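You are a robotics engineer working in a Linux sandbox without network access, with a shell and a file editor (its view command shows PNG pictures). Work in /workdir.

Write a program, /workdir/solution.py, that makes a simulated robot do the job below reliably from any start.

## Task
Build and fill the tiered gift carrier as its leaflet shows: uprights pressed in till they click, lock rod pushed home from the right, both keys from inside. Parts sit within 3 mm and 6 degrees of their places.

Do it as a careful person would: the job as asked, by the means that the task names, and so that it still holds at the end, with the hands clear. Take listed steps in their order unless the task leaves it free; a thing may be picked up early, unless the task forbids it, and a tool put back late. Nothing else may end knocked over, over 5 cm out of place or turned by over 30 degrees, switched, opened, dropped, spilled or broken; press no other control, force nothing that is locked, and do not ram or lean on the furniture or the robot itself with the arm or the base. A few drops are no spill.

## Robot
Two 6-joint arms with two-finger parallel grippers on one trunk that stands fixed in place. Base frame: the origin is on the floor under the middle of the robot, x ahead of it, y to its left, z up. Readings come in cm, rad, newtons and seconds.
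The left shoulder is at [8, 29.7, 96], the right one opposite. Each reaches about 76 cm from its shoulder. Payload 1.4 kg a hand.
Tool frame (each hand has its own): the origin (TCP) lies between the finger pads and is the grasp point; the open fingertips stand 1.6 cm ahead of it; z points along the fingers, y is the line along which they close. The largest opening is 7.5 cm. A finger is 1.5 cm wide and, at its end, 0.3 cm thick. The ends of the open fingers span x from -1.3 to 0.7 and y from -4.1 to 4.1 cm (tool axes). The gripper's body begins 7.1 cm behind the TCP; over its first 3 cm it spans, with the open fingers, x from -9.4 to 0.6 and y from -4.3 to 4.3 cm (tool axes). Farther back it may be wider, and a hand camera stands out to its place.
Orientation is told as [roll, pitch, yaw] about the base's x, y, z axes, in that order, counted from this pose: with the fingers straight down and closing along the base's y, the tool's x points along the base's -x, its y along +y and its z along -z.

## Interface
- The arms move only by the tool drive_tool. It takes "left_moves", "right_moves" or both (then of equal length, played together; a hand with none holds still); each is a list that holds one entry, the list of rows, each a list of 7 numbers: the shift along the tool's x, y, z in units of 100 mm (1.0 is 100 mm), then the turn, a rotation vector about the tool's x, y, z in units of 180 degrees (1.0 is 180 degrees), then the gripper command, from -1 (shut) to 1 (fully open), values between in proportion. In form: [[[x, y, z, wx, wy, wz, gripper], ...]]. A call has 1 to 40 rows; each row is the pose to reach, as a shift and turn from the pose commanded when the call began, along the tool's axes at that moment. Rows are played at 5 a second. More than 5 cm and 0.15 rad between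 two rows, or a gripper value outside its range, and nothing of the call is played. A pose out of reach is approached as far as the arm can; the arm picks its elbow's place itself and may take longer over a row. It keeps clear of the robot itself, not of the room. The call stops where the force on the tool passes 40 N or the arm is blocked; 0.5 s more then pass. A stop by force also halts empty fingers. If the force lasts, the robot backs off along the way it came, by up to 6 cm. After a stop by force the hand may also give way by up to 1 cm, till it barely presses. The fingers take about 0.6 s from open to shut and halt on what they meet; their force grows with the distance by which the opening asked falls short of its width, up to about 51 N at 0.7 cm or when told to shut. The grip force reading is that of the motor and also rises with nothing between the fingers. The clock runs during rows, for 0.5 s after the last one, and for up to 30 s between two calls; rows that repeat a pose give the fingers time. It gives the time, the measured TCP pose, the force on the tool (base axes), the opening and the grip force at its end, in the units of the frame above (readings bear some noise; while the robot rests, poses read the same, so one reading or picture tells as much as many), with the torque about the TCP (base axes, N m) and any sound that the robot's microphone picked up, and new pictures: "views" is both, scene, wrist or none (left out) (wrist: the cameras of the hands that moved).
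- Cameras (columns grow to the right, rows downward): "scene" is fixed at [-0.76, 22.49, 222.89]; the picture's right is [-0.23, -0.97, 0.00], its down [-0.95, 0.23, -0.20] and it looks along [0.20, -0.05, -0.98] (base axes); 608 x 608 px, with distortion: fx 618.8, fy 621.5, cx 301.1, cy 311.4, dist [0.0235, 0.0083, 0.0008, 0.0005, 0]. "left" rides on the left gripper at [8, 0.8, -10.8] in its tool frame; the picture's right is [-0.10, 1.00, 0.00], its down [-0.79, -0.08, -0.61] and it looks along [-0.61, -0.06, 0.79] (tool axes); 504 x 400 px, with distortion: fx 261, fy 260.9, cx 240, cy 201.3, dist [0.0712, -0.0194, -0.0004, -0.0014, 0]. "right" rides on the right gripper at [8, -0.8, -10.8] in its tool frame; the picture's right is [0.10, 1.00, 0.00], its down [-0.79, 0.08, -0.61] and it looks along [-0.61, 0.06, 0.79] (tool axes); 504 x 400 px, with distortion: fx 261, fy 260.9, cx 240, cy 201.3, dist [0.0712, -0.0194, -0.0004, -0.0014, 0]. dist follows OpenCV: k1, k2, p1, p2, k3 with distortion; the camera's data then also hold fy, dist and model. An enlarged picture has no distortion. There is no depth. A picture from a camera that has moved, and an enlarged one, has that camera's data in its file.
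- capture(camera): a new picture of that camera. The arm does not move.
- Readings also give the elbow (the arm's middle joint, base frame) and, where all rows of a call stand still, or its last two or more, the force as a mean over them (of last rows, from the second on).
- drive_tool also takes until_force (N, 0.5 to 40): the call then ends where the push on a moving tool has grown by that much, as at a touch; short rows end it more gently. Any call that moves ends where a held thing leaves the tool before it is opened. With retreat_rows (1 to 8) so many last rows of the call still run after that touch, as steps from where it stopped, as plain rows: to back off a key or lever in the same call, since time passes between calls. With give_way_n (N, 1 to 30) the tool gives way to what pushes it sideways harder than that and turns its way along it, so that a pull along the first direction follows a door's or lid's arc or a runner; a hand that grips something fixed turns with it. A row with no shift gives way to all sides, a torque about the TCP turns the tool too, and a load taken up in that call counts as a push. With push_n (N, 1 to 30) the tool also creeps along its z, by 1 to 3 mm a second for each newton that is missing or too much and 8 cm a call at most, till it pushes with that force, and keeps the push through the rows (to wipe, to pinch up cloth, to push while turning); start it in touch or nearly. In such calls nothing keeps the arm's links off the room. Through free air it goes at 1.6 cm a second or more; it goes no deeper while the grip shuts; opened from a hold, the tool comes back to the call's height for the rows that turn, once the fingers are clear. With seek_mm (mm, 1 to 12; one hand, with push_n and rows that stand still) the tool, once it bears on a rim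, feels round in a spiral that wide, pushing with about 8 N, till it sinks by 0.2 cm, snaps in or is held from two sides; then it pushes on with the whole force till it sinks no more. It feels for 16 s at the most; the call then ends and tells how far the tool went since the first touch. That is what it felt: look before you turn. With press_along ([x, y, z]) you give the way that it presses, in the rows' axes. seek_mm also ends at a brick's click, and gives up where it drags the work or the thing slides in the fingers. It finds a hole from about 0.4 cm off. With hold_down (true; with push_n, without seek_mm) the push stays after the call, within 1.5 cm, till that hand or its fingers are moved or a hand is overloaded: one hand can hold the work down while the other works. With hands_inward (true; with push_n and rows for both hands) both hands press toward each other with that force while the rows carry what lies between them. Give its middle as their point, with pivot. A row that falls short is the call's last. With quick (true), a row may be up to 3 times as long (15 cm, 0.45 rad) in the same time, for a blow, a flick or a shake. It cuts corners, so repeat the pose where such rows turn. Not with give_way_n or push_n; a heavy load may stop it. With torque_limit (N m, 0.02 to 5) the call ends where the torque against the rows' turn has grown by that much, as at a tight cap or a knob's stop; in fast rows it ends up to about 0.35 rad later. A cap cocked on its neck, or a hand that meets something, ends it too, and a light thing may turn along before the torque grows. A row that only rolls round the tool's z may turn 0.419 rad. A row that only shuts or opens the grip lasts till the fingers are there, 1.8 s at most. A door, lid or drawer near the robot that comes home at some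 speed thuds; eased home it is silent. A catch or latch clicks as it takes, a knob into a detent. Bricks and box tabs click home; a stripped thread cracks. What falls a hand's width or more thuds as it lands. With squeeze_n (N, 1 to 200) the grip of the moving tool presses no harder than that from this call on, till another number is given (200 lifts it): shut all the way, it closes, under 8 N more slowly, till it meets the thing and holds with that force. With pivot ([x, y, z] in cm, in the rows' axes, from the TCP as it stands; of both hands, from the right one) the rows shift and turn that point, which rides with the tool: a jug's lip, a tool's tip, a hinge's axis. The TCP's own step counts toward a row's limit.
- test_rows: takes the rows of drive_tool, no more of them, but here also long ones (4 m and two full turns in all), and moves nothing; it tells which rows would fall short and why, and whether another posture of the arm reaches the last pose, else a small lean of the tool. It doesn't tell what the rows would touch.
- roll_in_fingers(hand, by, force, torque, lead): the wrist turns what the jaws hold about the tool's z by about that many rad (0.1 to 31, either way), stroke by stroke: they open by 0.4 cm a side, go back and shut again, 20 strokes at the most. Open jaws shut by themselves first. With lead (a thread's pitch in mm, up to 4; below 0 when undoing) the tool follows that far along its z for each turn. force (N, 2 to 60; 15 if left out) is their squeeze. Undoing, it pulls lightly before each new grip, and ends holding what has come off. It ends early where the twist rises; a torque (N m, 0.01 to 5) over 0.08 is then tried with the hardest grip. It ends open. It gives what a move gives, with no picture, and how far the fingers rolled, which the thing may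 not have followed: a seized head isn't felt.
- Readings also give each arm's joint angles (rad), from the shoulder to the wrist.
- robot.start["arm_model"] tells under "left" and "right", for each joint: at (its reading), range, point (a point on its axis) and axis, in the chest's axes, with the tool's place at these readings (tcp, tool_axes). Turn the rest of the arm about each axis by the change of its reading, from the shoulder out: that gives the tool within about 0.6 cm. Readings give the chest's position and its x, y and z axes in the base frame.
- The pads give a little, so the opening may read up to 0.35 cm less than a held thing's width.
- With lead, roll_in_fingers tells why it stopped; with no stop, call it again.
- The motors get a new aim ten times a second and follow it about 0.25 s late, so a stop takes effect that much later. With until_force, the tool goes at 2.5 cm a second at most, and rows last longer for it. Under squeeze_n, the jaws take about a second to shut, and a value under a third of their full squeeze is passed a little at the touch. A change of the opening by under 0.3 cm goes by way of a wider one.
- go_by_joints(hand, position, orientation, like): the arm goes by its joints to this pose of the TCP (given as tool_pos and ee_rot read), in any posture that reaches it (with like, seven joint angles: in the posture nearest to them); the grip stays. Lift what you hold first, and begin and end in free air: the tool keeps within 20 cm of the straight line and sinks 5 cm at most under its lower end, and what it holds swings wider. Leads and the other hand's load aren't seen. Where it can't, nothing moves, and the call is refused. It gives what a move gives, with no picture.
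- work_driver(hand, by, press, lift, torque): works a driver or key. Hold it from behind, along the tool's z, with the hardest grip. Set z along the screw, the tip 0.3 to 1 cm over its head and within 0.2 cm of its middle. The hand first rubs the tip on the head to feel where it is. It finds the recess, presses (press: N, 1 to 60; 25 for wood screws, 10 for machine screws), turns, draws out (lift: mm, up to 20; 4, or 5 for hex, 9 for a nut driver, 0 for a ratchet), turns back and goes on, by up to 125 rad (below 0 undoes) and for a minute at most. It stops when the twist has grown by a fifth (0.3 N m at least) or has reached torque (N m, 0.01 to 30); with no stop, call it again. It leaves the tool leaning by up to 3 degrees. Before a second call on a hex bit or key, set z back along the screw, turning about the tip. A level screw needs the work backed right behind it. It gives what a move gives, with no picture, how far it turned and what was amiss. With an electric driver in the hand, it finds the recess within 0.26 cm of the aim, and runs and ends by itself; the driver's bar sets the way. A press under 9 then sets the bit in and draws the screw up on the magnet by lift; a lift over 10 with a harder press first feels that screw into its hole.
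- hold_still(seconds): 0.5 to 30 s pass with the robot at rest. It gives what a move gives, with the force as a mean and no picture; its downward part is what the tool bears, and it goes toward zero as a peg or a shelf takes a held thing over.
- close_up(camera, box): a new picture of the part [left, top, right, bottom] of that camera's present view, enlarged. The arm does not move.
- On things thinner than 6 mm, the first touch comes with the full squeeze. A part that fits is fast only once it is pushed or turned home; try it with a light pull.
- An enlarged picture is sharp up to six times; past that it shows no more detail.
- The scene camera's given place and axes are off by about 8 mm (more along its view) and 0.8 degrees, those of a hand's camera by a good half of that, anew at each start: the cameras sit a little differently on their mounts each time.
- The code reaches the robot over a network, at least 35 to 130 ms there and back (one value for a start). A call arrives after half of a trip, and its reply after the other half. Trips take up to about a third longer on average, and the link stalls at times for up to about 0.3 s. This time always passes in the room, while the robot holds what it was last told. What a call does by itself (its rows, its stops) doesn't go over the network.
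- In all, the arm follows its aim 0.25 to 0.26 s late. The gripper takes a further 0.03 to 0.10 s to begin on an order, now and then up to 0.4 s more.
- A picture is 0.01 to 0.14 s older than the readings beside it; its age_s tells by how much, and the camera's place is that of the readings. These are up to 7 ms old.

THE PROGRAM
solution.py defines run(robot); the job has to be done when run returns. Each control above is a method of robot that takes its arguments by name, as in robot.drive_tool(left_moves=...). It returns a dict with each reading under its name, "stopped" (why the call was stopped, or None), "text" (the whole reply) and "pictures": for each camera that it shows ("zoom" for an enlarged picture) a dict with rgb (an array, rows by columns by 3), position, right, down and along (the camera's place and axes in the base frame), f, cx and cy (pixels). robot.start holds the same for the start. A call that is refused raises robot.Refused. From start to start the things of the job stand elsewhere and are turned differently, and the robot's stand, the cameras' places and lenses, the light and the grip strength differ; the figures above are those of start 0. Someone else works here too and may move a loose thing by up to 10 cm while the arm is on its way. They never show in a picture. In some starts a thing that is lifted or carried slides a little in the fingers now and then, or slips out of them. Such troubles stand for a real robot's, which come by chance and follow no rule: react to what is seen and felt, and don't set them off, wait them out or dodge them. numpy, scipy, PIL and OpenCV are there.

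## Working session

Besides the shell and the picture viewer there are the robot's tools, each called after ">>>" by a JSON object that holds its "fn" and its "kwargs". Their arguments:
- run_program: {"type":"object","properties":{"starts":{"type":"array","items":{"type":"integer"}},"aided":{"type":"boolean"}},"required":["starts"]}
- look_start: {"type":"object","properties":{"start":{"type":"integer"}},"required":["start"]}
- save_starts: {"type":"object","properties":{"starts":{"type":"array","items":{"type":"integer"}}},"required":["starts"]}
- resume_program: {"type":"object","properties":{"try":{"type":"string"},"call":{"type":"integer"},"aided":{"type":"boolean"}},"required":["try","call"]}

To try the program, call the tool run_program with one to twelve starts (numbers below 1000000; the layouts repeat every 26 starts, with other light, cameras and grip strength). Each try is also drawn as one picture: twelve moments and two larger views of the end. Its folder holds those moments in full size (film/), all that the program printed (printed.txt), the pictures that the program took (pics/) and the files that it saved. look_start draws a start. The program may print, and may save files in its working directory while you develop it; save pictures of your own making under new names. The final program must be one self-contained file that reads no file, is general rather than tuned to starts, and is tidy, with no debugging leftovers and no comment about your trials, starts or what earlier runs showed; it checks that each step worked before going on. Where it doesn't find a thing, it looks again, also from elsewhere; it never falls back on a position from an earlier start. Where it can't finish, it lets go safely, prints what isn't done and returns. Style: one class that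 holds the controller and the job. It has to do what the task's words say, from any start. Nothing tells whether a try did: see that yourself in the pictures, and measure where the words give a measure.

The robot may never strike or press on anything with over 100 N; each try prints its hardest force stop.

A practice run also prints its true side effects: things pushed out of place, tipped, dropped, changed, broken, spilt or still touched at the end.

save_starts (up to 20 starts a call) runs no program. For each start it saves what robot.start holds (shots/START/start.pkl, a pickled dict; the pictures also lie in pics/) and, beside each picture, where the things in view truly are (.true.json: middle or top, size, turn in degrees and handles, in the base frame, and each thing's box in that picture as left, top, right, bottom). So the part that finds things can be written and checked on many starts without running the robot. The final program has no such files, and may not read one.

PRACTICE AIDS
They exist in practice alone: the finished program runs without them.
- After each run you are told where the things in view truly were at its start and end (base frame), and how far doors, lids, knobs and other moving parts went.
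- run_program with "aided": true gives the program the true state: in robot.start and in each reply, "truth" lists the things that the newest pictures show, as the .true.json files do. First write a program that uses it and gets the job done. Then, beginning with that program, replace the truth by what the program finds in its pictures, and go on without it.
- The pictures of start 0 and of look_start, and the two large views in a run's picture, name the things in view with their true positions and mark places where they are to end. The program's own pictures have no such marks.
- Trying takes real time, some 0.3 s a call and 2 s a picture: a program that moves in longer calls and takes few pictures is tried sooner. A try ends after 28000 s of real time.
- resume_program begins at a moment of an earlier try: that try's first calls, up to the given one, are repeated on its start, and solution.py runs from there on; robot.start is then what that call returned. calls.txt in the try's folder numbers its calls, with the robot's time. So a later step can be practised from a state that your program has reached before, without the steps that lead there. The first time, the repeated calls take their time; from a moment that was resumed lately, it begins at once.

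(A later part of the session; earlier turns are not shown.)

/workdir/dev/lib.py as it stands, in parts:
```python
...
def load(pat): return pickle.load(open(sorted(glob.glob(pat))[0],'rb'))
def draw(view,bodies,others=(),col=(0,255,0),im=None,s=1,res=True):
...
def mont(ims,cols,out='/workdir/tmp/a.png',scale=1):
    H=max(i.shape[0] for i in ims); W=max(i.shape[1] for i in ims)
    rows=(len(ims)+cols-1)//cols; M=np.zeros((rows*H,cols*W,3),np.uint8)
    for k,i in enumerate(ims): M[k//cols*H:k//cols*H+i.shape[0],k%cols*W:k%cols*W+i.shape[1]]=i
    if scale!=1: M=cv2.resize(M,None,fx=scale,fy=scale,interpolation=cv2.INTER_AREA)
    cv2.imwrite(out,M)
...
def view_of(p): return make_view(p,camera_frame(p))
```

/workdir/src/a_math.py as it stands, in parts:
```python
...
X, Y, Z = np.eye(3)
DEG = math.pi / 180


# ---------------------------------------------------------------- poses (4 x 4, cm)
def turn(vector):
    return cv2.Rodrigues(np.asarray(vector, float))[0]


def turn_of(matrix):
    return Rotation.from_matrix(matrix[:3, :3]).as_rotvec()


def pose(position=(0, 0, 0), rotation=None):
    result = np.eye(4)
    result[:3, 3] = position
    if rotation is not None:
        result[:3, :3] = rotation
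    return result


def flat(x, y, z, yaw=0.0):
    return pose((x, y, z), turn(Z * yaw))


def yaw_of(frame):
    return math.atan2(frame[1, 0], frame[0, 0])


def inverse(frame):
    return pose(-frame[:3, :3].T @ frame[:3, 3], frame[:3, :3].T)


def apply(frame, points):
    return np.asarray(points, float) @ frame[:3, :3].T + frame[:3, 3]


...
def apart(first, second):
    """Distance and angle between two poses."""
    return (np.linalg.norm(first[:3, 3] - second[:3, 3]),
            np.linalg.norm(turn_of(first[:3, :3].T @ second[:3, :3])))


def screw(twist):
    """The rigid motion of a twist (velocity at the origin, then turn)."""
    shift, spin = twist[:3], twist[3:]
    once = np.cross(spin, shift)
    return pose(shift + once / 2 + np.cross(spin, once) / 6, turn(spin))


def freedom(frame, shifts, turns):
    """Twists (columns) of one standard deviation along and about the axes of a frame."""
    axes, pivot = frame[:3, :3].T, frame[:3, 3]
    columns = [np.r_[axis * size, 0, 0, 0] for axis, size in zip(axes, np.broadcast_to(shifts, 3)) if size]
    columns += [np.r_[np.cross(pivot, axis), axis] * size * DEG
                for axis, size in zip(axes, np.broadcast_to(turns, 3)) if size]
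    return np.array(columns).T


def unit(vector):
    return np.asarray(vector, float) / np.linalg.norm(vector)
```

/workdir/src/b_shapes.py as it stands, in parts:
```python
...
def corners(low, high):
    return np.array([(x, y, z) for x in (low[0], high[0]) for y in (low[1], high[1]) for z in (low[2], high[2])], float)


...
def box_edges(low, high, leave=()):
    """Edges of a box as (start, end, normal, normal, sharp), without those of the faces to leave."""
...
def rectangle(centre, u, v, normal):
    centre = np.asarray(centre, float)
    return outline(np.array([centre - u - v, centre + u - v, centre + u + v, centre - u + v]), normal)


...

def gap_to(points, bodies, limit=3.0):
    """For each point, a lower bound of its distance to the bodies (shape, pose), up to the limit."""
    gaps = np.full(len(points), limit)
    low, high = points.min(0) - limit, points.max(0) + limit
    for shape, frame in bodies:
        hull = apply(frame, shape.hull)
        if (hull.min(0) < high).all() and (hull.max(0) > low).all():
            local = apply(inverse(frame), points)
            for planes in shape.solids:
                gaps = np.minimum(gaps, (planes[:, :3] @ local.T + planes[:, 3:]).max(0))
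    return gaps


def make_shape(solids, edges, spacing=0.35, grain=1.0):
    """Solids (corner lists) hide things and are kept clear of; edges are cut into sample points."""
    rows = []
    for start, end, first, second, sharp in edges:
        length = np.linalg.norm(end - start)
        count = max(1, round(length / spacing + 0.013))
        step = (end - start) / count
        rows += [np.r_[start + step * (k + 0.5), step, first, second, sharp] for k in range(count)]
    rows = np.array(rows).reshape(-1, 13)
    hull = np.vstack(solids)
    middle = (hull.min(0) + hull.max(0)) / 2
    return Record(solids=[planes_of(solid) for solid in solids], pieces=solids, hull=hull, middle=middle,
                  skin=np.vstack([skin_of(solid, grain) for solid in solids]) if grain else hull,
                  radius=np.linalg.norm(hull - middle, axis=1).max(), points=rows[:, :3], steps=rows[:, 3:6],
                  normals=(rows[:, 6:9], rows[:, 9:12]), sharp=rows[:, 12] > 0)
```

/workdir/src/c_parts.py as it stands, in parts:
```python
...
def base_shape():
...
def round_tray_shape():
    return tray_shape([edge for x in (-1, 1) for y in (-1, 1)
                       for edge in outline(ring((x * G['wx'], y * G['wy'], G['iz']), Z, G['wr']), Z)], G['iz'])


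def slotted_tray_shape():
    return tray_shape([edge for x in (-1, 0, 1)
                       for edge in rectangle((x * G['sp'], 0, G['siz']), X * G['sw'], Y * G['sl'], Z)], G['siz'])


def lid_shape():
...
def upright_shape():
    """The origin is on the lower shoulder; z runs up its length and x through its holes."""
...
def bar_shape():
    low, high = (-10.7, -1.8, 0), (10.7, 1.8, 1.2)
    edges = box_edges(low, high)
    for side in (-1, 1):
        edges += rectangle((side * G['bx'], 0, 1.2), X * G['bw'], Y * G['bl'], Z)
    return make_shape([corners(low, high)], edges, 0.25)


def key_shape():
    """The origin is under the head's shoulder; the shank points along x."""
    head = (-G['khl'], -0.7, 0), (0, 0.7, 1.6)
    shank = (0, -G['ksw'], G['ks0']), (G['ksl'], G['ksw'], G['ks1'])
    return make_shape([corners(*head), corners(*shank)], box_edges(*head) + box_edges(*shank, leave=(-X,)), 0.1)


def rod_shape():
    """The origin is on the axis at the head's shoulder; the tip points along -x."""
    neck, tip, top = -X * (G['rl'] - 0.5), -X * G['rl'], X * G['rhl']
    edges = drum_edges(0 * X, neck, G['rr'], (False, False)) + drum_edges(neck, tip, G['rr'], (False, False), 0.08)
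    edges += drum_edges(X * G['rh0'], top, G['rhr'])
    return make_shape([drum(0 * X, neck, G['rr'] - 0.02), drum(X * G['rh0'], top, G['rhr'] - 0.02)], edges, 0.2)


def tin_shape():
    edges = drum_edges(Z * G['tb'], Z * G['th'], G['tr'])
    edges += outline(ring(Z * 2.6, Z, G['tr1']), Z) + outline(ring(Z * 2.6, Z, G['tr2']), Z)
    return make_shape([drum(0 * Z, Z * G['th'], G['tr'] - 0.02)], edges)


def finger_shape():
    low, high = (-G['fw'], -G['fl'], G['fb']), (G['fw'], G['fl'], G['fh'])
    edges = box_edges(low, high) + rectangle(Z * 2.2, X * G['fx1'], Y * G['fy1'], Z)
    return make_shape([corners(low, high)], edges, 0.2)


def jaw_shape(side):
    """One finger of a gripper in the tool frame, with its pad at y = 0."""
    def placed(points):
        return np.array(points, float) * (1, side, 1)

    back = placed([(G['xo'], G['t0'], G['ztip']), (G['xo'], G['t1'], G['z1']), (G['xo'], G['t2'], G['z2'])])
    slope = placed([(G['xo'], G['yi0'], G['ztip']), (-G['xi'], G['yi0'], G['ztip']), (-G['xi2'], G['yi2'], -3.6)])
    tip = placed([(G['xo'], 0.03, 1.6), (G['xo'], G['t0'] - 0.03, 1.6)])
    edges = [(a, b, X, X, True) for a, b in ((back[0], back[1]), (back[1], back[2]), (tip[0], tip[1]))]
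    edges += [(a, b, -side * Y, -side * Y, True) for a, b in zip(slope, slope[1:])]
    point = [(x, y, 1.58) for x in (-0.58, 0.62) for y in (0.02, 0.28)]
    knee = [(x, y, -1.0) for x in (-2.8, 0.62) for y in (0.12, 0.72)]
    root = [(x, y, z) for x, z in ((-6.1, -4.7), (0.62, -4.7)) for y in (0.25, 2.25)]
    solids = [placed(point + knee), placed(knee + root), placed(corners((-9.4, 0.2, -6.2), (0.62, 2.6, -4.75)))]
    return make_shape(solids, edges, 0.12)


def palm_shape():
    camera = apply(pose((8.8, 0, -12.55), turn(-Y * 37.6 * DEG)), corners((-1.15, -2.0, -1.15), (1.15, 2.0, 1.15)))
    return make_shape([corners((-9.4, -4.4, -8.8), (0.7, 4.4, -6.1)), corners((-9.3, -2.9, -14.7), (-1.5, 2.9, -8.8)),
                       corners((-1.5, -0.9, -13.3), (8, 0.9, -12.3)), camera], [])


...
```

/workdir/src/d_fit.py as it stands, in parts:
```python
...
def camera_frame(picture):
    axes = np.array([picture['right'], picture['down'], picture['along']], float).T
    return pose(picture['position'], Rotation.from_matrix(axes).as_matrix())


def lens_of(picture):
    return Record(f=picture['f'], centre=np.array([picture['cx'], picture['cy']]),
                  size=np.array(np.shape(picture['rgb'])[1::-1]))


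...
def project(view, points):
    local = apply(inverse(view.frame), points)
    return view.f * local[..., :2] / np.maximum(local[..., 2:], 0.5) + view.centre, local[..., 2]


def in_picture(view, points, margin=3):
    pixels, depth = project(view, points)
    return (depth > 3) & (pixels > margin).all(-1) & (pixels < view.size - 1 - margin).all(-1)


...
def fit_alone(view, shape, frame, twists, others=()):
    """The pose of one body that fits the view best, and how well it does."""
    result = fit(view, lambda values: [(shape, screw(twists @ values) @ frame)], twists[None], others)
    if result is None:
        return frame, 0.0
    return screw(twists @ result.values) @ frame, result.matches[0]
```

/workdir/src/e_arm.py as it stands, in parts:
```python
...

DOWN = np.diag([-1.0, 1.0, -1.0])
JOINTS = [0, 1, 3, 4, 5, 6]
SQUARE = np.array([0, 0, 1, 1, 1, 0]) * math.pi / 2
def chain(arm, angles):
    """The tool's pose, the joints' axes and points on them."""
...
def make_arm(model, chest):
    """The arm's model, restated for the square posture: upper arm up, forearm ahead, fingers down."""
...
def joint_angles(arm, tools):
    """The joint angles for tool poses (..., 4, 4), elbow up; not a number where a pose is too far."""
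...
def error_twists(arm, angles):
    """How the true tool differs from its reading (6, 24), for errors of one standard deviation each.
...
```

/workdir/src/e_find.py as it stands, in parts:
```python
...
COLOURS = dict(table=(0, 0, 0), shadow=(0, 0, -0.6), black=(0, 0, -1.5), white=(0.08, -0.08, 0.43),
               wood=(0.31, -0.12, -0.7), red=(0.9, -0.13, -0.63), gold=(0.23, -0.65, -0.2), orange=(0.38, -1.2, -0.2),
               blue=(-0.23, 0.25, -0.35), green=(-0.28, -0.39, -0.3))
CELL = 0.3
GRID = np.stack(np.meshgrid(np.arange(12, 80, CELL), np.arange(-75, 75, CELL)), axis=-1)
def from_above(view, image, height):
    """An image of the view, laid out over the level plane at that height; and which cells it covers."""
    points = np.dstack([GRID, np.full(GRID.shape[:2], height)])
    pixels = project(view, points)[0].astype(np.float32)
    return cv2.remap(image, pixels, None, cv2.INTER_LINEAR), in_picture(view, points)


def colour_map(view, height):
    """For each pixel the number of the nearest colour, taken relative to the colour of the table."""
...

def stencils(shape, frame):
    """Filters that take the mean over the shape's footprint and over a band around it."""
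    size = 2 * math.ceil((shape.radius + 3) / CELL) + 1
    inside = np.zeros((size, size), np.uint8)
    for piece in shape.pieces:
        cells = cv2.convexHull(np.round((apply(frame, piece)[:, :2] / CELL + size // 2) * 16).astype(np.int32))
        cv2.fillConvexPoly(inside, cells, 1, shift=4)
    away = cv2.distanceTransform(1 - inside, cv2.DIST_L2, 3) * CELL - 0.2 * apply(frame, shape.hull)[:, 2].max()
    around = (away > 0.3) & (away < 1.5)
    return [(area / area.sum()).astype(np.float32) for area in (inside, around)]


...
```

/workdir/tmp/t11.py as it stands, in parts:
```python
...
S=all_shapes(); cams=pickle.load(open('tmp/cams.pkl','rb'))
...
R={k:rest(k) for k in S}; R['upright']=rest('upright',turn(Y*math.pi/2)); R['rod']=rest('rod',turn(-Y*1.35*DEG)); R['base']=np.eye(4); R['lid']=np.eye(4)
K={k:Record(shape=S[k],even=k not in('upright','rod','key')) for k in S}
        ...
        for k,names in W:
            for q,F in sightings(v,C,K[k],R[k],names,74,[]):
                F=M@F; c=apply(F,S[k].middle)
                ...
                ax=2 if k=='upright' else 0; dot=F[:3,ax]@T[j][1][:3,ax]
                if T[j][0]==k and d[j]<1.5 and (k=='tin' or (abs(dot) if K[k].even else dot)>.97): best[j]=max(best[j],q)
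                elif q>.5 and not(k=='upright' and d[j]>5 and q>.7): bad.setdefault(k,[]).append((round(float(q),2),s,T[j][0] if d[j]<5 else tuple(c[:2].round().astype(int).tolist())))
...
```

View /workdir/tmp/a.png

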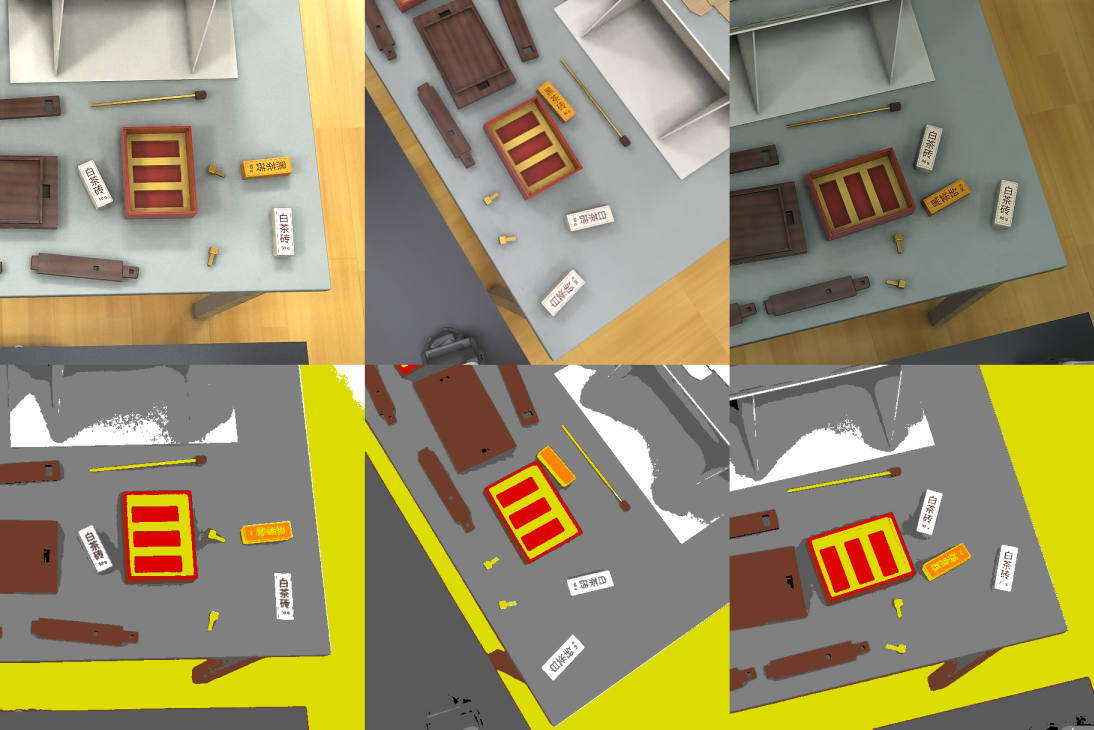

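```bash
cd /workdir; python - <<'E'
p='/workdir/src/e_find.py'; s=open(p).read()
s=s[:s.index('def stencils')]+'''def without(view, colours, bodies):
    """The colour map with these bodies painted over in the table's colour."""
    colours = colours.astype(np.uint8)
    for shape, frame in bodies:
        pixels, depth = project(view, apply(frame, shape.hull))
        if depth.min() > 3:
            cv2.fillConvexPoly(colours, cv2.convexHull(pixels.round().astype(np.int32)), 0)
    return colours


def stencils(shape, frame):
    """Filters that take the mean over the shape's footprint and over a band around it."""
    size, fine = 2 * math.ceil((shape.radius + 3) / CELL) + 1, CELL / 3
    inside = np.zeros((3 * size, 3 * size), np.uint8)
    for piece in shape.pieces:
        cells = np.round(apply(frame, piece)[:, :2] / fine + 3 * size // 2).astype(np.int32)
        cv2.fillConvexPoly(inside, cv2.convexHull(cells), 1)
    away = cv2.distanceTransform(1 - inside, cv2.DIST_L2, 3) * fine - 0.2 * apply(frame, shape.hull)[:, 2].max()
    return [cv2.resize(np.float32(9 * area / area.sum()), (size, size), interpolation=cv2.INTER_AREA)
            for area in (inside, (away > 0.3) & (away < 1.5))]


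def sightings(view, colours, kind, rest, names, height, others):
    """Where the view shows a part of this kind, in these colours, resting so at this height: (quality, pose)."""
    extent = np.ptp(apply(rest, kind.shape.hull), axis=0)
    wanted = np.isin(colours, [list(COLOURS).index(name) for name in names])
    layers, covered = from_above(view, np.float32(np.dstack([wanted, colours > 1])), height + 0.7 * extent[2])
    if layers[..., 0].sum() * CELL ** 2 < 0.08 * extent[0] * extent[1]:
        return []
    left, top, width, depth = cv2.boundingRect((layers[..., 0] > 0.3).astype(np.uint8))
    window = np.s_[max(top - 9, 0):top + depth + 9, max(left - 9, 0):left + width + 9]
    yaws = np.arange(0, math.pi, np.clip(0.6 * extent[:2].min() / extent[:2].max(), 0.04, 0.25))
    scores = []
    for yaw in yaws:
        inside, around = stencils(kind.shape, flat(0, 0, 0, yaw) @ rest)
        scores.append(cv2.filter2D(layers[window][..., 0], -1, inside) - 1.5 * cv2.filter2D(layers[window][..., 1], -1, around))
    best, headings, found = np.max(scores, axis=0) * covered[window], yaws[np.argmax(scores, axis=0)], []
    while best.max() > 0.28 and len(found) < 4:
        cell = np.unravel_index(best.argmax(), best.shape)
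        spot, tries = GRID[window][cell], []
        for half in (0,) if kind.even else (0, math.pi):
            frame = flat(*spot, height, headings[cell] + half)
            twists = freedom(frame, (0.6, 0.6, 0.3), (0.3, 0.3, 5 if extent.max() > 6 else 15))
            tries.append(fit_alone(view, kind.shape, frame @ rest, twists, others))
        frame, match = max(tries, key=lambda entry: entry[1])
        shown = in_picture(view, apply(frame, kind.shape.hull)).mean()
        found.append((match * (0.5 + 0.5 * shown) * min(1, 0.7 + 0.5 * best[cell]), frame))
        best[np.linalg.norm(GRID[window] - spot, axis=2) < max(2.5, 0.45 * extent[:2].max())] = 0
    return found
'''
open(p,'w').write(s)
p='/workdir/src/c_parts.py'; s=open(p).read()
s=s.replace("edges = box_edges(low, high) + rectangle(Z * 2.2,","edges = [(*edge[:4], False) for edge in box_edges(low, high)] + rectangle(Z * 2.2,")
open(p,'w').write(s)
p='/workdir/tmp/t11.py'; s=open(p).read()
s=s.replace("            for q,F in sightings(v,C,","            C2=without(v,C,[(S[kk],inverse(M)@G_) for kk,G_ in T if kk in('base','bar','round','slotted','lid')+(('rod','finger') if k=='key' else ())]) if k in('rod','key','tin','finger') else C\n            for q,F in sightings(v,C2,")
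open(p,'w').write(s)
E
python tmp/t11.py
```

```text
0 10.3; 1 11.1; 2 11.3; 3 12.7; 5 12.4; 6 11.9; 7 12.1; 8 12.6; 9 12.1; 10 11.5; 11 15.6; 12 11.4; 
base good [(0.74, 2), (0.88, 9), (0.89, 12), (0.9, 7)] bad [(0.54, 9, 'base')]
round good [(0.8, 11), (0.94, 12), (0.96, 1), (0.97, 5)] bad [(0.89, 11, 'slotted'), (0.86, 5, 'slotted'), (0.86, 11, 'slotted'), (0.84, 12, 'slotted'), (0.83, 1, 'slotted')]
slotted good [(0.93, 2), (0.98, 0), (0.98, 1), (0.98, 3)] bad [(0.79, 10, 'round'), (0.78, 9, 'round'), (0.78, 9, 'round'), (0.77, 5, 'round'), (0.77, 6, 'round')]
tin good [(0.83, 11), (0.86, 0), (0.86, 12), (0.88, 5)] bad [(0.88, 11, 'tin'), (0.84, 11, 'tin'), (0.78, 11, 'tin'), (0.75, 11, 'tin')]
finger good [(0.58, 2), (0.6, 2), (0.69, 7), (0.71, 9)] bad [(0.55, 11, (64, 67))]
lid good [(0.91, 11), (0.92, 2), (0.92, 9), (0.93, 5)] bad [(0.78, 8, 'slotted'), (0.73, 8, 'slotted'), (0.72, 3, 'round'), (0.7, 0, 'round'), (0.69, 7, 'round')]
rod good [(0.93, 1), (0.93, 12), (0.95, 2), (0.95, 7)] bad [(0.7, 9, (26, -17)), (0.7, 9, (26, 17)), (0.69, 9, (26, 43)), (0.68, 10, (21, -8)), (0.65, 11, (55, -17))]
bar good [(0.88, 2), (0.94, 5), (0.96, 12), (0.97, 1)] bad [(0.74, 3, (31, -3)), (0.74, 8, 'upright'), (0.74, 8, (31, -10)), (0.74, 11, 'upright'), (0.73, 8, (31, -10))]
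key good [(0.0, 1), (0.0, 1), (0.0, 5), (0.87, 12)] bad [(0.78, 5, 'key'), (0.76, 5, 'key'), (0.6, 11, (20, 30)), (0.59, 1, 'key'), (0.58, 5, (20, 32))]
upright good [(0.81, 6), (0.82, 1), (0.9, 0), (0.93, 12)] bad [(0.86, 11, 'bar'), (0.84, 9, 'bar'), (0.84, 12, 'bar'), (0.83, 7, 'bar'), (0.83, 10, 'bar')]
```

```bash
cd /workdir; cat > tmp/t12.py <<'E'
exec(open('tmp/t11.py').read().split('good={}')[0])
pal=np.array([(128,128,128),(90,90,90),(0,0,0),(255,255,255),(40,60,110),(0,0,220),(0,220,220),(0,130,255),(255,80,0),(0,200,0)],np.uint8)
ims=[]
for s in (1,5):
    T=[t for t in map(from_truth,load(f'runs/007_start{s}/s00*.pkl')['truth']) if t]
    f=glob.glob(f'runs/007_start{s}/s01*.pkl')[0]; v=view_of(load(f)['pic']); C=colour_map(v,74); M=cams[f]@inverse(v.frame); print(apart(cams[f],v.frame))
    C2=without(v,C,[(S[kk],inverse(M)@G_) for kk,G_ in T if kk in('base','bar','round','slotted','lid','rod','finger')])
    r=sightings(v,C2,K['key'],R['key'],['gold'],74,[]); print([(round(q,2),(M@F)[:3,3].round(1),round(yaw_of(F)/DEG)) for q,F in r],[(F[:3,3].round(1),round(yaw_of(F)/DEG)) for k,F in T if k=='key'])
    im=draw(v,[(S['key'],F) for q,F in r],s=3); cm=cv2.resize(pal[C2],None,fx=3,fy=3,interpolation=0)
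    for k,F in T:
        if k=='key':
            u=(project(v,(inverse(M)@F)[None,:3,3])[0][0]*3).astype(int); ims+=[a[max(u[1]-90,0):u[1]+90,max(u[0]-90,0):u[0]+90] for a in (im,cm)]
mont(ims,4)
E
python tmp/t12.py
```

```text
(np.float64(0.8333856425215782), np.float64(0.006804911310352345))
[(np.float64(0.47), array([ 36.3, -42.7,  74.5]), -3), (np.float64(0.36), array([ 25.5, -13.8,  74.6]), -82), (np.float64(0.59), array([ 28.9, -47. ,  74.5]), -12), (np.float64(0.21), array([ 24.9, -17. ,  74.6]), 177)] [(array([ 36.4, -42.8,  74. ]), -28), (array([ 28.7, -47.5,  74. ]), -33)]
(np.float64(0.844547311265713), np.float64(0.012725562390504258))
[(np.float64(0.93), array([ 39. , -33.6,  74.3]), -173), (np.float64(0.76), array([ 25.3, -45.1,  74.4]), 179), (np.float64(0.25), array([19.6, -9. , 74.2]), 178), (np.float64(0.32), array([ 15.2, -55.2,  74.4]), -178)] [(array([ 39. , -33.8,  74. ]), -173), (array([ 25.3, -45.9,  74. ]), -153)]
```

View /workdir/tmp/a.png

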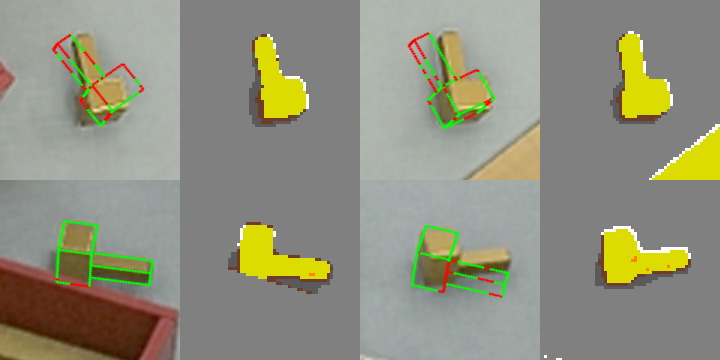

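```bash
cd /workdir; python - <<'E'
p='/workdir/src/e_find.py'; s=open(p).read()
s=s[:s.index('def stencils')]+'''def stencils(shape, frame, sight):
    """Filters that take the mean over the shape's outline, as seen along the sight line, and over a band around it."""
    size, fine = 2 * math.ceil((shape.radius + 4) / CELL) + 1, CELL / 3
    inside = np.zeros((3 * size, 3 * size), np.uint8)
    for piece in shape.pieces:
        points = apply(frame, piece)
        cells = (points[:, :2] - points[:, 2:] * sight[:2] / sight[2]) / fine + 3 * size // 2
        cv2.fillConvexPoly(inside, cv2.convexHull(cells.round().astype(np.int32)), 1)
    away = cv2.distanceTransform(1 - inside, cv2.DIST_L2, 3) * fine
    return [cv2.resize(np.float32(9 * area / area.sum()), (size, size), interpolation=cv2.INTER_AREA)
            for area in (inside, (away > 0.5) & (away < 1.7))]


def sightings(view, colours, kind, rest, names, height, others):
    """Where the view shows a part of this kind, in these colours, resting so at this height: (quality, pose)."""
    extent = np.ptp(apply(rest, kind.shape.hull), axis=0)
    wanted = np.isin(colours, [list(COLOURS).index(name) for name in names])
    layers, covered = from_above(view, np.float32(np.dstack([wanted, colours > 1])), height + extent[2] / 2)
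    if layers[..., 0].sum() * CELL ** 2 < 0.08 * extent[0] * extent[1]:
        return []
    left, top, width, depth = cv2.boundingRect((layers[..., 0] > 0.3).astype(np.uint8))
    window = np.s_[max(top - 9, 0):top + depth + 9, max(left - 9, 0):left + width + 9]
    sight = np.r_[GRID[layers[..., 0] > 0.3].mean(0), height] - view.frame[:3, 3]
    yaws = np.arange(0, math.pi if kind.even else 2 * math.pi, np.clip(0.6 * extent[:2].min() / extent.max(), 0.05, 0.25))
    scores = []
    for yaw in yaws:
        inside, around = stencils(kind.shape, flat(0, 0, -extent[2] / 2, yaw) @ rest, sight)
        scores.append(cv2.filter2D(layers[window][..., 0], -1, inside) - 1.5 * cv2.filter2D(layers[window][..., 1], -1, around))
    best, headings, found = np.max(scores, axis=0) * covered[window], yaws[np.argmax(scores, axis=0)], []
    while best.max() > 0.35 and len(found) < 4:
        cell = np.unravel_index(best.argmax(), best.shape)
        spot, tries = GRID[window][cell], []
        for swing in ([0] if kind.even else [0, math.pi]) + ([-0.4, 0.4] if extent.max() < 4 else []):
            frame = flat(*spot, height, headings[cell] + swing)
            twists = freedom(frame, (0.5, 0.5, 0.2), (0.3, 0.3, 5 if extent.max() > 6 else 10))
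            tries.append(fit_alone(view, kind.shape, frame @ rest, twists, others))
        frame, match = max(tries, key=lambda entry: entry[1])
        shown = in_picture(view, apply(frame, kind.shape.hull)).mean()
        found.append((match * (0.5 + 0.5 * shown) * min(1, 0.6 + 0.6 * best[cell]), frame))
        best[np.linalg.norm(GRID[window] - spot, axis=2) < max(2.5, 0.45 * extent[:2].max())] = 0
    return found
'''
open(p,'w').write(s)
E
sed -i 's/d\[j\]<1.5/d[j]<2.2/' tmp/t11.py; python tmp/t11.py
```

```text
0 12.7; 1 11.3; 2 12.5; 3 13.1; 5 14.2; 6 12.4; 7 12.2; 8 13.3; 9 13.0; 10 13.1; 11 17.0; 12 12.5; 
base good [(0.73, 2), (0.88, 9), (0.89, 7), (0.89, 12)] bad []
round good [(0.85, 2), (0.9, 11), (0.95, 12), (0.96, 1)] bad [(0.86, 5, 'slotted'), (0.86, 11, 'slotted'), (0.85, 11, 'slotted'), (0.84, 5, 'slotted'), (0.84, 12, 'slotted')]
slotted good [(0.88, 2), (0.97, 7), (0.98, 0), (0.98, 1)] bad [(0.79, 10, 'round'), (0.78, 9, 'round'), (0.77, 6, 'round'), (0.77, 6, 'round'), (0.77, 7, 'round')]
tin good [(0.0, 0), (0.85, 11), (0.86, 5), (0.87, 12)] bad []
finger good [(0.58, 2), (0.59, 2), (0.68, 7), (0.69, 0)] bad [(0.58, 11, (64, 68)), (0.57, 11, (64, 68)), (0.55, 10, (79, 2))]
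lid good [(0.91, 2), (0.92, 5), (0.93, 9), (0.93, 11)] bad [(0.77, 8, 'slotted'), (0.73, 8, 'slotted'), (0.71, 3, 'round'), (0.68, 8, 'round'), (0.67, 7, 'round')]
rod good [(0.0, 2), (0.83, 12), (0.85, 10), (0.87, 11)] bad [(0.73, 7, 'rod'), (0.73, 8, 'rod'), (0.68, 2, 'rod'), (0.65, 2, 'rod'), (0.6, 9, (66, -58))]
bar good [(0.89, 2), (0.94, 5), (0.96, 12), (0.97, 1)] bad [(0.73, 8, (31, -10)), (0.73, 8, (31, -9)), (0.73, 10, 'upright'), (0.72, 8, 'upright'), (0.71, 3, 'upright')]
key good [(0.84, 12), (0.89, 11), (0.9, 10), (0.92, 1)] bad [(0.68, 11, (19, 69)), (0.65, 11, (20, 30)), (0.64, 11, (18, 41)), (0.6, 11, (18, 39)), (0.54, 5, (21, -6))]
upright good [(0.76, 1), (0.81, 6), (0.92, 0), (0.93, 12)] bad [(0.86, 10, 'bar'), (0.85, 11, 'bar'), (0.84, 9, 'bar'), (0.83, 6, 'bar'), (0.83, 11, 'bar')]
```

```bash
cd /workdir; python - <<'E'
p='/workdir/src/b_shapes.py'; s=open(p).read()
a=s.index('def gap_to'); b=s.index('def make_shape')
s=s[:a]+'''def gap_to(points, bodies, limit=2.5):
    """For each point, a lower bound of its distance to the bodies (shape, pose), up to the limit."""
    gaps = np.full(len(points), limit)
    for shape, frame in bodies:
        offsets = points - apply(frame, shape.middle)
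        near = np.flatnonzero(np.einsum('ij,ij->i', offsets, offsets) < (shape.radius + limit) ** 2)
        if len(near):
            local = apply(inverse(frame), points[near]).T
            for planes in shape.solids:
                gaps[near] = np.minimum(gaps[near], (planes[:, :3] @ local + planes[:, 3:]).max(0))
    return gaps


def skins(bodies):
    return np.vstack([apply(frame, shape.skin) for shape, frame in bodies] + [np.zeros((0, 3))])


def gap_between(movers, bodies):
    """The clearance between two sets of bodies."""
    points, others = skins(movers), skins(bodies)
    others = others[((others > points.min(0) - 1) & (others < points.max(0) + 1)).all(1)]
    return min(gap_to(points, bodies).min(), gap_to(others, movers).min(initial=9))


'''+s[b:]
open(p,'w').write(s)
p='/workdir/src/c_parts.py'; s=open(p).read()
s=s.replace("return make_shape(solids, edges, 0.12)","return make_shape(solids, edges, 0.12, 0.9)")
s=s.replace("corners((-1.5, -0.9, -13.3), (8, 0.9, -12.3)), camera], [])","corners((-1.5, -0.9, -13.3), (8, 0.9, -12.3)), camera], [], grain=1.6)")
s=s.replace("box_edges(*shank, leave=(-X,)), 0.1)","box_edges(*shank, leave=(-X,)), 0.1, 0.5)")
s+='''

def block(low, high, grain=3.0):
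    return make_shape([corners(low, high)], [], grain=grain)


# ---------------------------------------------------------------- the kinds of parts and the ways to hold them

TIP = 1.6
TILTS = np.arange(-54, 55, 6) * DEG


def resting(shape, rotation=np.eye(3)):
    """The pose of a shape that lies on the plane z = 0, its footprint centred on the origin."""
    hull = shape.hull @ rotation.T
    return pose(np.r_[-(hull.min(0) + hull.max(0))[:2] / 2, max(0, -hull[:, 2].min())], rotation)


def grips_of(rest, holds, tilts=TILTS):
    """Tool poses in the part's frame, for holds (x, y, lowest height, heading of the jaws, width, cost) as it rests."""
    grips = []
    for x, y, floor, heading, width, cost in holds:
        for side in (0, math.pi):
            for tilt in tilts:
                axes = turn(Z * (heading + side - math.pi / 2)) @ turn(-Y * tilt) @ DOWN
                tip = np.r_[(x, y) + 0.4 * axes[:2, 2], floor + 0.65 * abs(math.sin(tilt))]
                grips.append(Record(tool=inverse(rest) @ pose(tip - TIP * axes[:, 2], axes), width=width,
                                    cost=cost + 0.5 * (tilt - 15 * DEG) ** 2))
    return grips


def make_kind(shape, colours, holds, turns=2, rotation=np.eye(3), squeeze=200, tilts=TILTS, axis=Z):
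    rest = resting(shape, rotation)
    twins = [pose(rotation=turn(axis * 2 * math.pi * k / turns)) for k in range(turns)]
    even = turns > 1 and abs((rotation @ axis)[2]) > 0.9
    return Record(shape=shape, colours=colours, rest=rest, grips=grips_of(rest, holds, tilts), twins=twins, even=even,
                  squeeze=squeeze)


def all_kinds():
    along, across = 0.0, math.pi / 2
    walls = [(x, y, 2.7, across, 0.45, 0.02 * x * x) for x in (-4, -2, 0, 2, 4) for y in (-5.775, 5.775)]
    walls += [(x, y, 2.7, along, 0.45, 1.0) for x in (-7.775, 7.775) for y in (-3.9, 3.9)]
    return dict(
        base=make_kind(base_shape(), ['wood'], []),
        round=make_kind(round_tray_shape(), ['red', 'gold'], walls),
        slotted=make_kind(slotted_tray_shape(), ['red', 'gold'], walls),
        lid=make_kind(lid_shape(), ['red', 'gold'], [(0, 0, 1.5, across, 2.36, 0), (0, 0, 1.5, along, 2.78, 0)]),
        bar=make_kind(bar_shape(), ['wood'], [(x, 0, 0.15, across, 3.6, 0.015 * x * x) for x in (-8, -6, -3, 0, 3, 6, 8)]
                      + [(x, 0, 0.2, along, 1.33, 2.0) for x in (-10.03, 10.03)]),
        upright=make_kind(upright_shape(), ['wood'], [(x, 0, 0.15, across, 3.6, 0.02 * (x + 1.5) ** 2) for x in (-4, -1.5, 1, 3.5)],
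                          rotation=turn(Y * math.pi / 2), tilts=np.r_[-48:-20:3, 21:49:3] * DEG),
        rod=make_kind(rod_shape(), ['gold', 'wood'], [(9.75, 0, 0.12, across, 1.45, 0)], 24, turn(-Y * 1.35 * DEG), axis=X),
        finger=make_kind(finger_shape(), None, [(0, y, 1.05, along, 2.97, 0.05 * y * y) for y in (-2, 0, 2)], squeeze=25),
        tin=make_kind(tin_shape(), None, [(0, 0, 1.1, k * math.pi / 6, 4.18, 0) for k in range(6)], 12, squeeze=25),
        key=make_kind(key_shape(), ['gold'], [(-1.05, 0, 0.3, across, 1.4, 0), (-1.04, 0, 0.75, along, 1.16, 0.5)], 1, squeeze=25))
'''
open(p,'w').write(s)
p='/workdir/src/e_arm.py'; s=open(p).read()
s=s.replace("DOWN = np.diag([-1.0, 1.0, -1.0])\n","")
open(p,'w').write(s)
p='/workdir/src/a_math.py'; s=open(p).read()
s=s.replace("DEG = math.pi / 180\n","DEG = math.pi / 180\nDOWN = np.diag([-1.0, 1.0, -1.0])\n")
s=s.replace('''def freedom(frame, shifts, turns):''','''def twist_of(motion):
    spin = turn_of(motion)
    once = np.cross(spin, motion[:3, 3])
    return np.r_[motion[:3, 3] - once / 2 + np.cross(spin, once) / 12, spin]


def carried(frame):
    """The matrix that takes twists in a frame's own axes into the outer ones."""
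    axes = frame[:3, :3]
    return np.block([[axes, np.cross(frame[:3, 3], axes.T).T], [np.zeros((3, 3)), axes]])


def freedom(frame, shifts, turns):''')
open(p,'w').write(s)
p='/workdir/src/e_find.py'; s=open(p).read()
s=s.replace("best.max() > 0.35","best.max() > 0.25")
open(p,'w').write(s)
E
cat > src/f_class.py <<'E'


# ---------------------------------------------------------------- the leaflet

def leaflet():
    """The steps in their order. Places are in the base's frame: x to the right, y away from the robot, z up.

    A part comes in along its path of offsets from the place; it is lined up afresh at each of them.
    """
    def step(name, kind, place, path, colours=None):
        return Record(name=name, kind=kind, place=place, path=[np.array(offset, float) for offset in path], colours=colours)

    def lowered(*heights):
        return [Z * height for height in heights]

    sides = (('left', -1), ('right', 1))
    steps = [step(f'{name} upright', 'upright', flat(8.7 * side, 0, 1.8), lowered(3.0, 1.55)) for name, side in sides]
    steps.append(step('round-welled tray', 'round', flat(0, 0, 1.8), lowered(19.0, 17.4, 1.0)))
    for depth, y in (('back', 1), ('front', -1)):
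        steps += [step(f'{depth} {name} tin', 'tin', flat(3.6 * side, 2.6 * y, 2.8), lowered(5.0, 1.1),
                       ['blue' if side == y else 'green']) for name, side in sides]
    steps.append(step('slotted tray', 'slotted', flat(0, 0, 5.7), lowered(15.1, 13.5, 1.0)))
    for name, x, colours in (('left', -4.6, ['white']), ('right', 4.6, ['white']), ('middle', 0, ['orange', 'gold'])):
        steps.append(step(f'{name} tea finger', 'finger', flat(x, 0, 6.7), lowered(5.0, 1.1), colours))
    steps.append(step('lid', 'lid', flat(0, 0, 9.6), lowered(11.2, 9.6, 1.0)))
    steps.append(step('lock rod', 'rod', flat(9.15, 0, 11.9), [X * 21.2, X * 19.9, X * 12.0, X * 2.5]))
    steps.append(step('handle bar', 'bar', flat(0, 0, 16.52), lowered(4.6, 3.2)))
    steps += [step(f'{name} key', 'key', flat(8.1 * side, 0, 17.72, math.pi * (side < 0)),
                   [(-2.6 * side, 0, 1.6), (-2.4 * side, 0, 0.06)]) for name, side in sides]
    return steps


class CarrierBuilder:
    """Keeps one joint estimate of the arms' errors, the cameras and the parts, and builds the carrier with it."""

    def __init__(self, robot):
        self.robot, start = robot, robot.start
        self.random = np.random.default_rng(0)
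        self.kinds, self.steps = all_kinds(), leaflet()
        self.jaws, self.palm = (jaw_shape(-1), jaw_shape(1)), palm_shape()
        self.links = [block((-4, -4.5, -4), (4, 4.5, 30.5)), block((-5, -4, -4), (3.5, 4, 29)), block((-7, -3.8, -3.5), (3.8, 3.8, 11))]
        self.trunk = block((-30, -38, 0), (13, 38, 125), 0), np.eye(4)
        self.state, self.doubt = np.zeros(0), np.zeros((0, 0))
        self.table = self.add_node(None, flat(0, 0, 74))
        self.loosen(self.table, self.table.local, (0, 0, 0.3), 0)
        self.scene = self.add_camera('scene', None, camera_frame(start['pictures']['scene']), (0.8, 0.8, 1.5), 0.8)
        self.hands = [self.add_hand(name, side) for name, side in (('left', 1), ('right', -1))]
        self.parts = [self.add_part('base', ['wood'])] + [self.add_part(step.kind, step.colours) for step in self.steps]
        self.base, self.limit = self.parts[0], None
        self.note(start)

    # ------------------------------------------------------------ the estimate

    def allot(self, count, variance=0.0):
        start = len(self.state)
        self.state, self.doubt = np.pad(self.state, (0, count)), np.pad(self.doubt, (0, count))
        self.doubt[start:, start:] = variance * np.eye(count)
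        return slice(start, start + count)

    def add_node(self, parent, local, **details):
        return Record(parent=parent, local=local, slot=self.allot(6), arm=None, **details)

    def add_camera(self, name, parent, frame, shifts, turns):
        local = frame if parent is None else inverse(parent.reading) @ frame
        camera = self.add_node(parent, local, name=name, lens=lens_of(self.robot.start['pictures'][name]))
        self.loosen(camera, frame, shifts, turns)
        return camera

    def add_hand(self, name, side):
        start = self.robot.start
        arm = make_arm(start['arm_model'][name], pose(start['chest position']))
        reading, angles = tool_reading(start, name)
        hand = Record(name=name, side=side, arm=arm, parent=None, slot=self.allot(24, 1.0), reading=reading, angles=angles,
                      aim=reading, errors=error_twists(arm, angles), asked=7.5, load=None)
        hand.camera = self.add_camera(name, hand, camera_frame(start['pictures'][name]), (0.3, 0.3, 0.7), 0.35)
        return hand

    def add_part(self, name, colours):
        kind = self.kinds[name]
        return self.add_node(self.table, np.eye(4), name=name, kind=kind, shape=kind.shape, colours=colours or kind.colours,
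                             known=False)

    def pose_of(self, node, state=None):
        state = self.state if state is None else state
        if node.arm:
            return screw(node.errors @ state[node.slot]) @ node.reading
        local = node.local @ screw(state[node.slot])
        return self.pose_of(node.parent, state) @ local if node.parent else local

    def rates_of(self, node):
        """The twist of a node for each entry of the state."""
        rates = self.rates_of(node.parent) if node.parent else np.zeros((6, len(self.state)))
        rates[:, node.slot] = node.errors if node.arm else carried(self.pose_of(node))
        return rates

    def loosen(self, node, frame, shifts, turns):
        """Grow the doubt about a node by shifts (cm) along and turns (degrees) about the axes of a frame."""
        twists = carried(inverse(self.pose_of(node))) @ freedom(frame, shifts, turns)
        self.doubt[node.slot, node.slot] += twists @ twists.T

    def attach(self, part, parent, frame, shifts, turns, axes=None):
        """Start afresh with a part that is at about this pose and moves with the parent."""
        part.parent, part.local, part.known = parent, inverse(self.pose_of(parent)) @ frame, True
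        self.state[part.slot] = self.doubt[part.slot] = self.doubt[:, part.slot] = 0
        self.loosen(part, pose(apply(frame, part.shape.middle)) if axes is None else axes, shifts, turns)

    def note(self, reply):
        """Take in the readings. The part of a tool's error that no model explains is renewed as the arm moves."""
        for hand in self.hands:
            reading, angles = tool_reading(reply, hand.name)
            keep = math.exp(-max(0.0, np.linalg.norm(angles - hand.angles) - 0.002) / 0.6)
            rest = slice(hand.slot.stop - 6, hand.slot.stop)
            self.state[rest] *= keep
            self.doubt[rest] *= keep
            self.doubt[:, rest] *= keep
            self.doubt[rest, rest] += (1 - keep ** 2) * np.eye(6)
            hand.reading, hand.angles, hand.errors = reading, angles, error_twists(hand.arm, angles)
            hand.opening = reply[hand.name + '_opening']

    def reading_for(self, hand, tool):
        """What the arm reads when its tool truly has this pose."""
        reading = inverse(self.pose_of(hand) @ inverse(hand.reading)) @ tool
        for _ in range(2):
            angles = joint_angles(hand.arm, reading)
            if np.isfinite(angles).all():
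                reading = screw(-error_twists(hand.arm, angles) @ self.state[hand.slot]) @ tool
        return reading

    def height(self):
        return self.pose_of(self.table)[2, 3]

    def bodies(self, parts):
        return [(part.shape, self.pose_of(part)) for part in parts if part.known]

    def gripper(self, tool, opening):
        jaws = [(jaw, tool @ pose(side * Y * opening / 2)) for jaw, side in zip(self.jaws, (-1, 1))]
        return jaws + [(self.palm, tool)]

    def arm_bodies(self, hand, angles):
        """Blocks around the upper arm, the forearm and the wrist."""
        tool, axes, points = chain(hand.arm, angles)
        wrist = apply(tool, hand.arm.wrist_in_tool)
        frames = []
        for start, end in ((points[1], points[2]), (points[2], points[3]), (wrist, points[3])):
            ahead = unit(end - start)
            frames.append(pose(start, np.array([np.cross(axes[1], ahead), axes[1], ahead]).T))
        return list(zip(self.links, frames))

    def robot_bodies(self, hand):
        return self.gripper(self.pose_of(hand), hand.opening) + self.arm_bodies(hand, hand.angles)

    def other(self, hand):
        return self.hands[hand is self.hands[0]]
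E
cat >> src/e_arm.py <<'E'


def tool_reading(reply, name):
    rotation = Rotation.from_euler('xyz', reply[name + '_ee_rot']).as_matrix() @ DOWN
    return pose(reply[name + '_tool_pos'], rotation), np.array(reply[name + '_joint angles'])[JOINTS]
E
python - <<'E'
import pickle,numpy as np
exec(open('/workdir/dev/lib.py').read())
t=time.time(); K=all_kinds(); print(time.time()-t,{k:(len(v.grips),v.even) for k,v in K.items()}, len(jaw_shape(1).skin),len(palm_shape().skin))
s=pickle.load(open('/workdir/shots/4/start.pkl','rb')); arm=make_arm(s['arm_model']['left'],pose((0,0,96)))
T,A,P=chain(arm,SQUARE); print(P,A,arm.wrist,arm.wrist_in_tool,T[:3,3])
E
grep -n "zoom\|close_up\|capture" runs/007_start0/calls.txt | head -4; head -3 runs/007_start0/calls.txt | cut -c1-200
```

```text
0.3734731674194336 {'base': (0, np.True_), 'round': (532, np.True_), 'slotted': (532, np.True_), 'lid': (76, np.True_), 'bar': (342, np.True_), 'upright': (160, np.False_), 'rod': (38, np.False_), 'finger': (114, np.True_), 'tin': (228, np.True_), 'key': (76, False)} 242 263
[[  6.     30.     91.91 ]
 [  8.003  29.994  96.   ]
 [  8.     30.    122.401]
 [ 32.496  29.995 128.399]
 [ 36.451  29.996 120.994]
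 [ 32.5    30.001 117.468]] [[ 0.  0. -1.]
 [ 0.  1.  0.]
 [ 0.  1. -0.]
 [ 0.  1. -0.]
 [ 1. -0.  0.]
 [ 0.  0.  1.]] [ 32.5    30.001 120.994] [ -4.398   0.004 -16.627] [ 28.102  29.998 104.367]
7:7 10.2 s close_up
8:8 10.3 s close_up
9:9 10.4 s close_up
10:10 10.5 s close_up
1 1.8 s drive_tool
2 3.4 s drive_tool
3 5.2 s drive_tool
```

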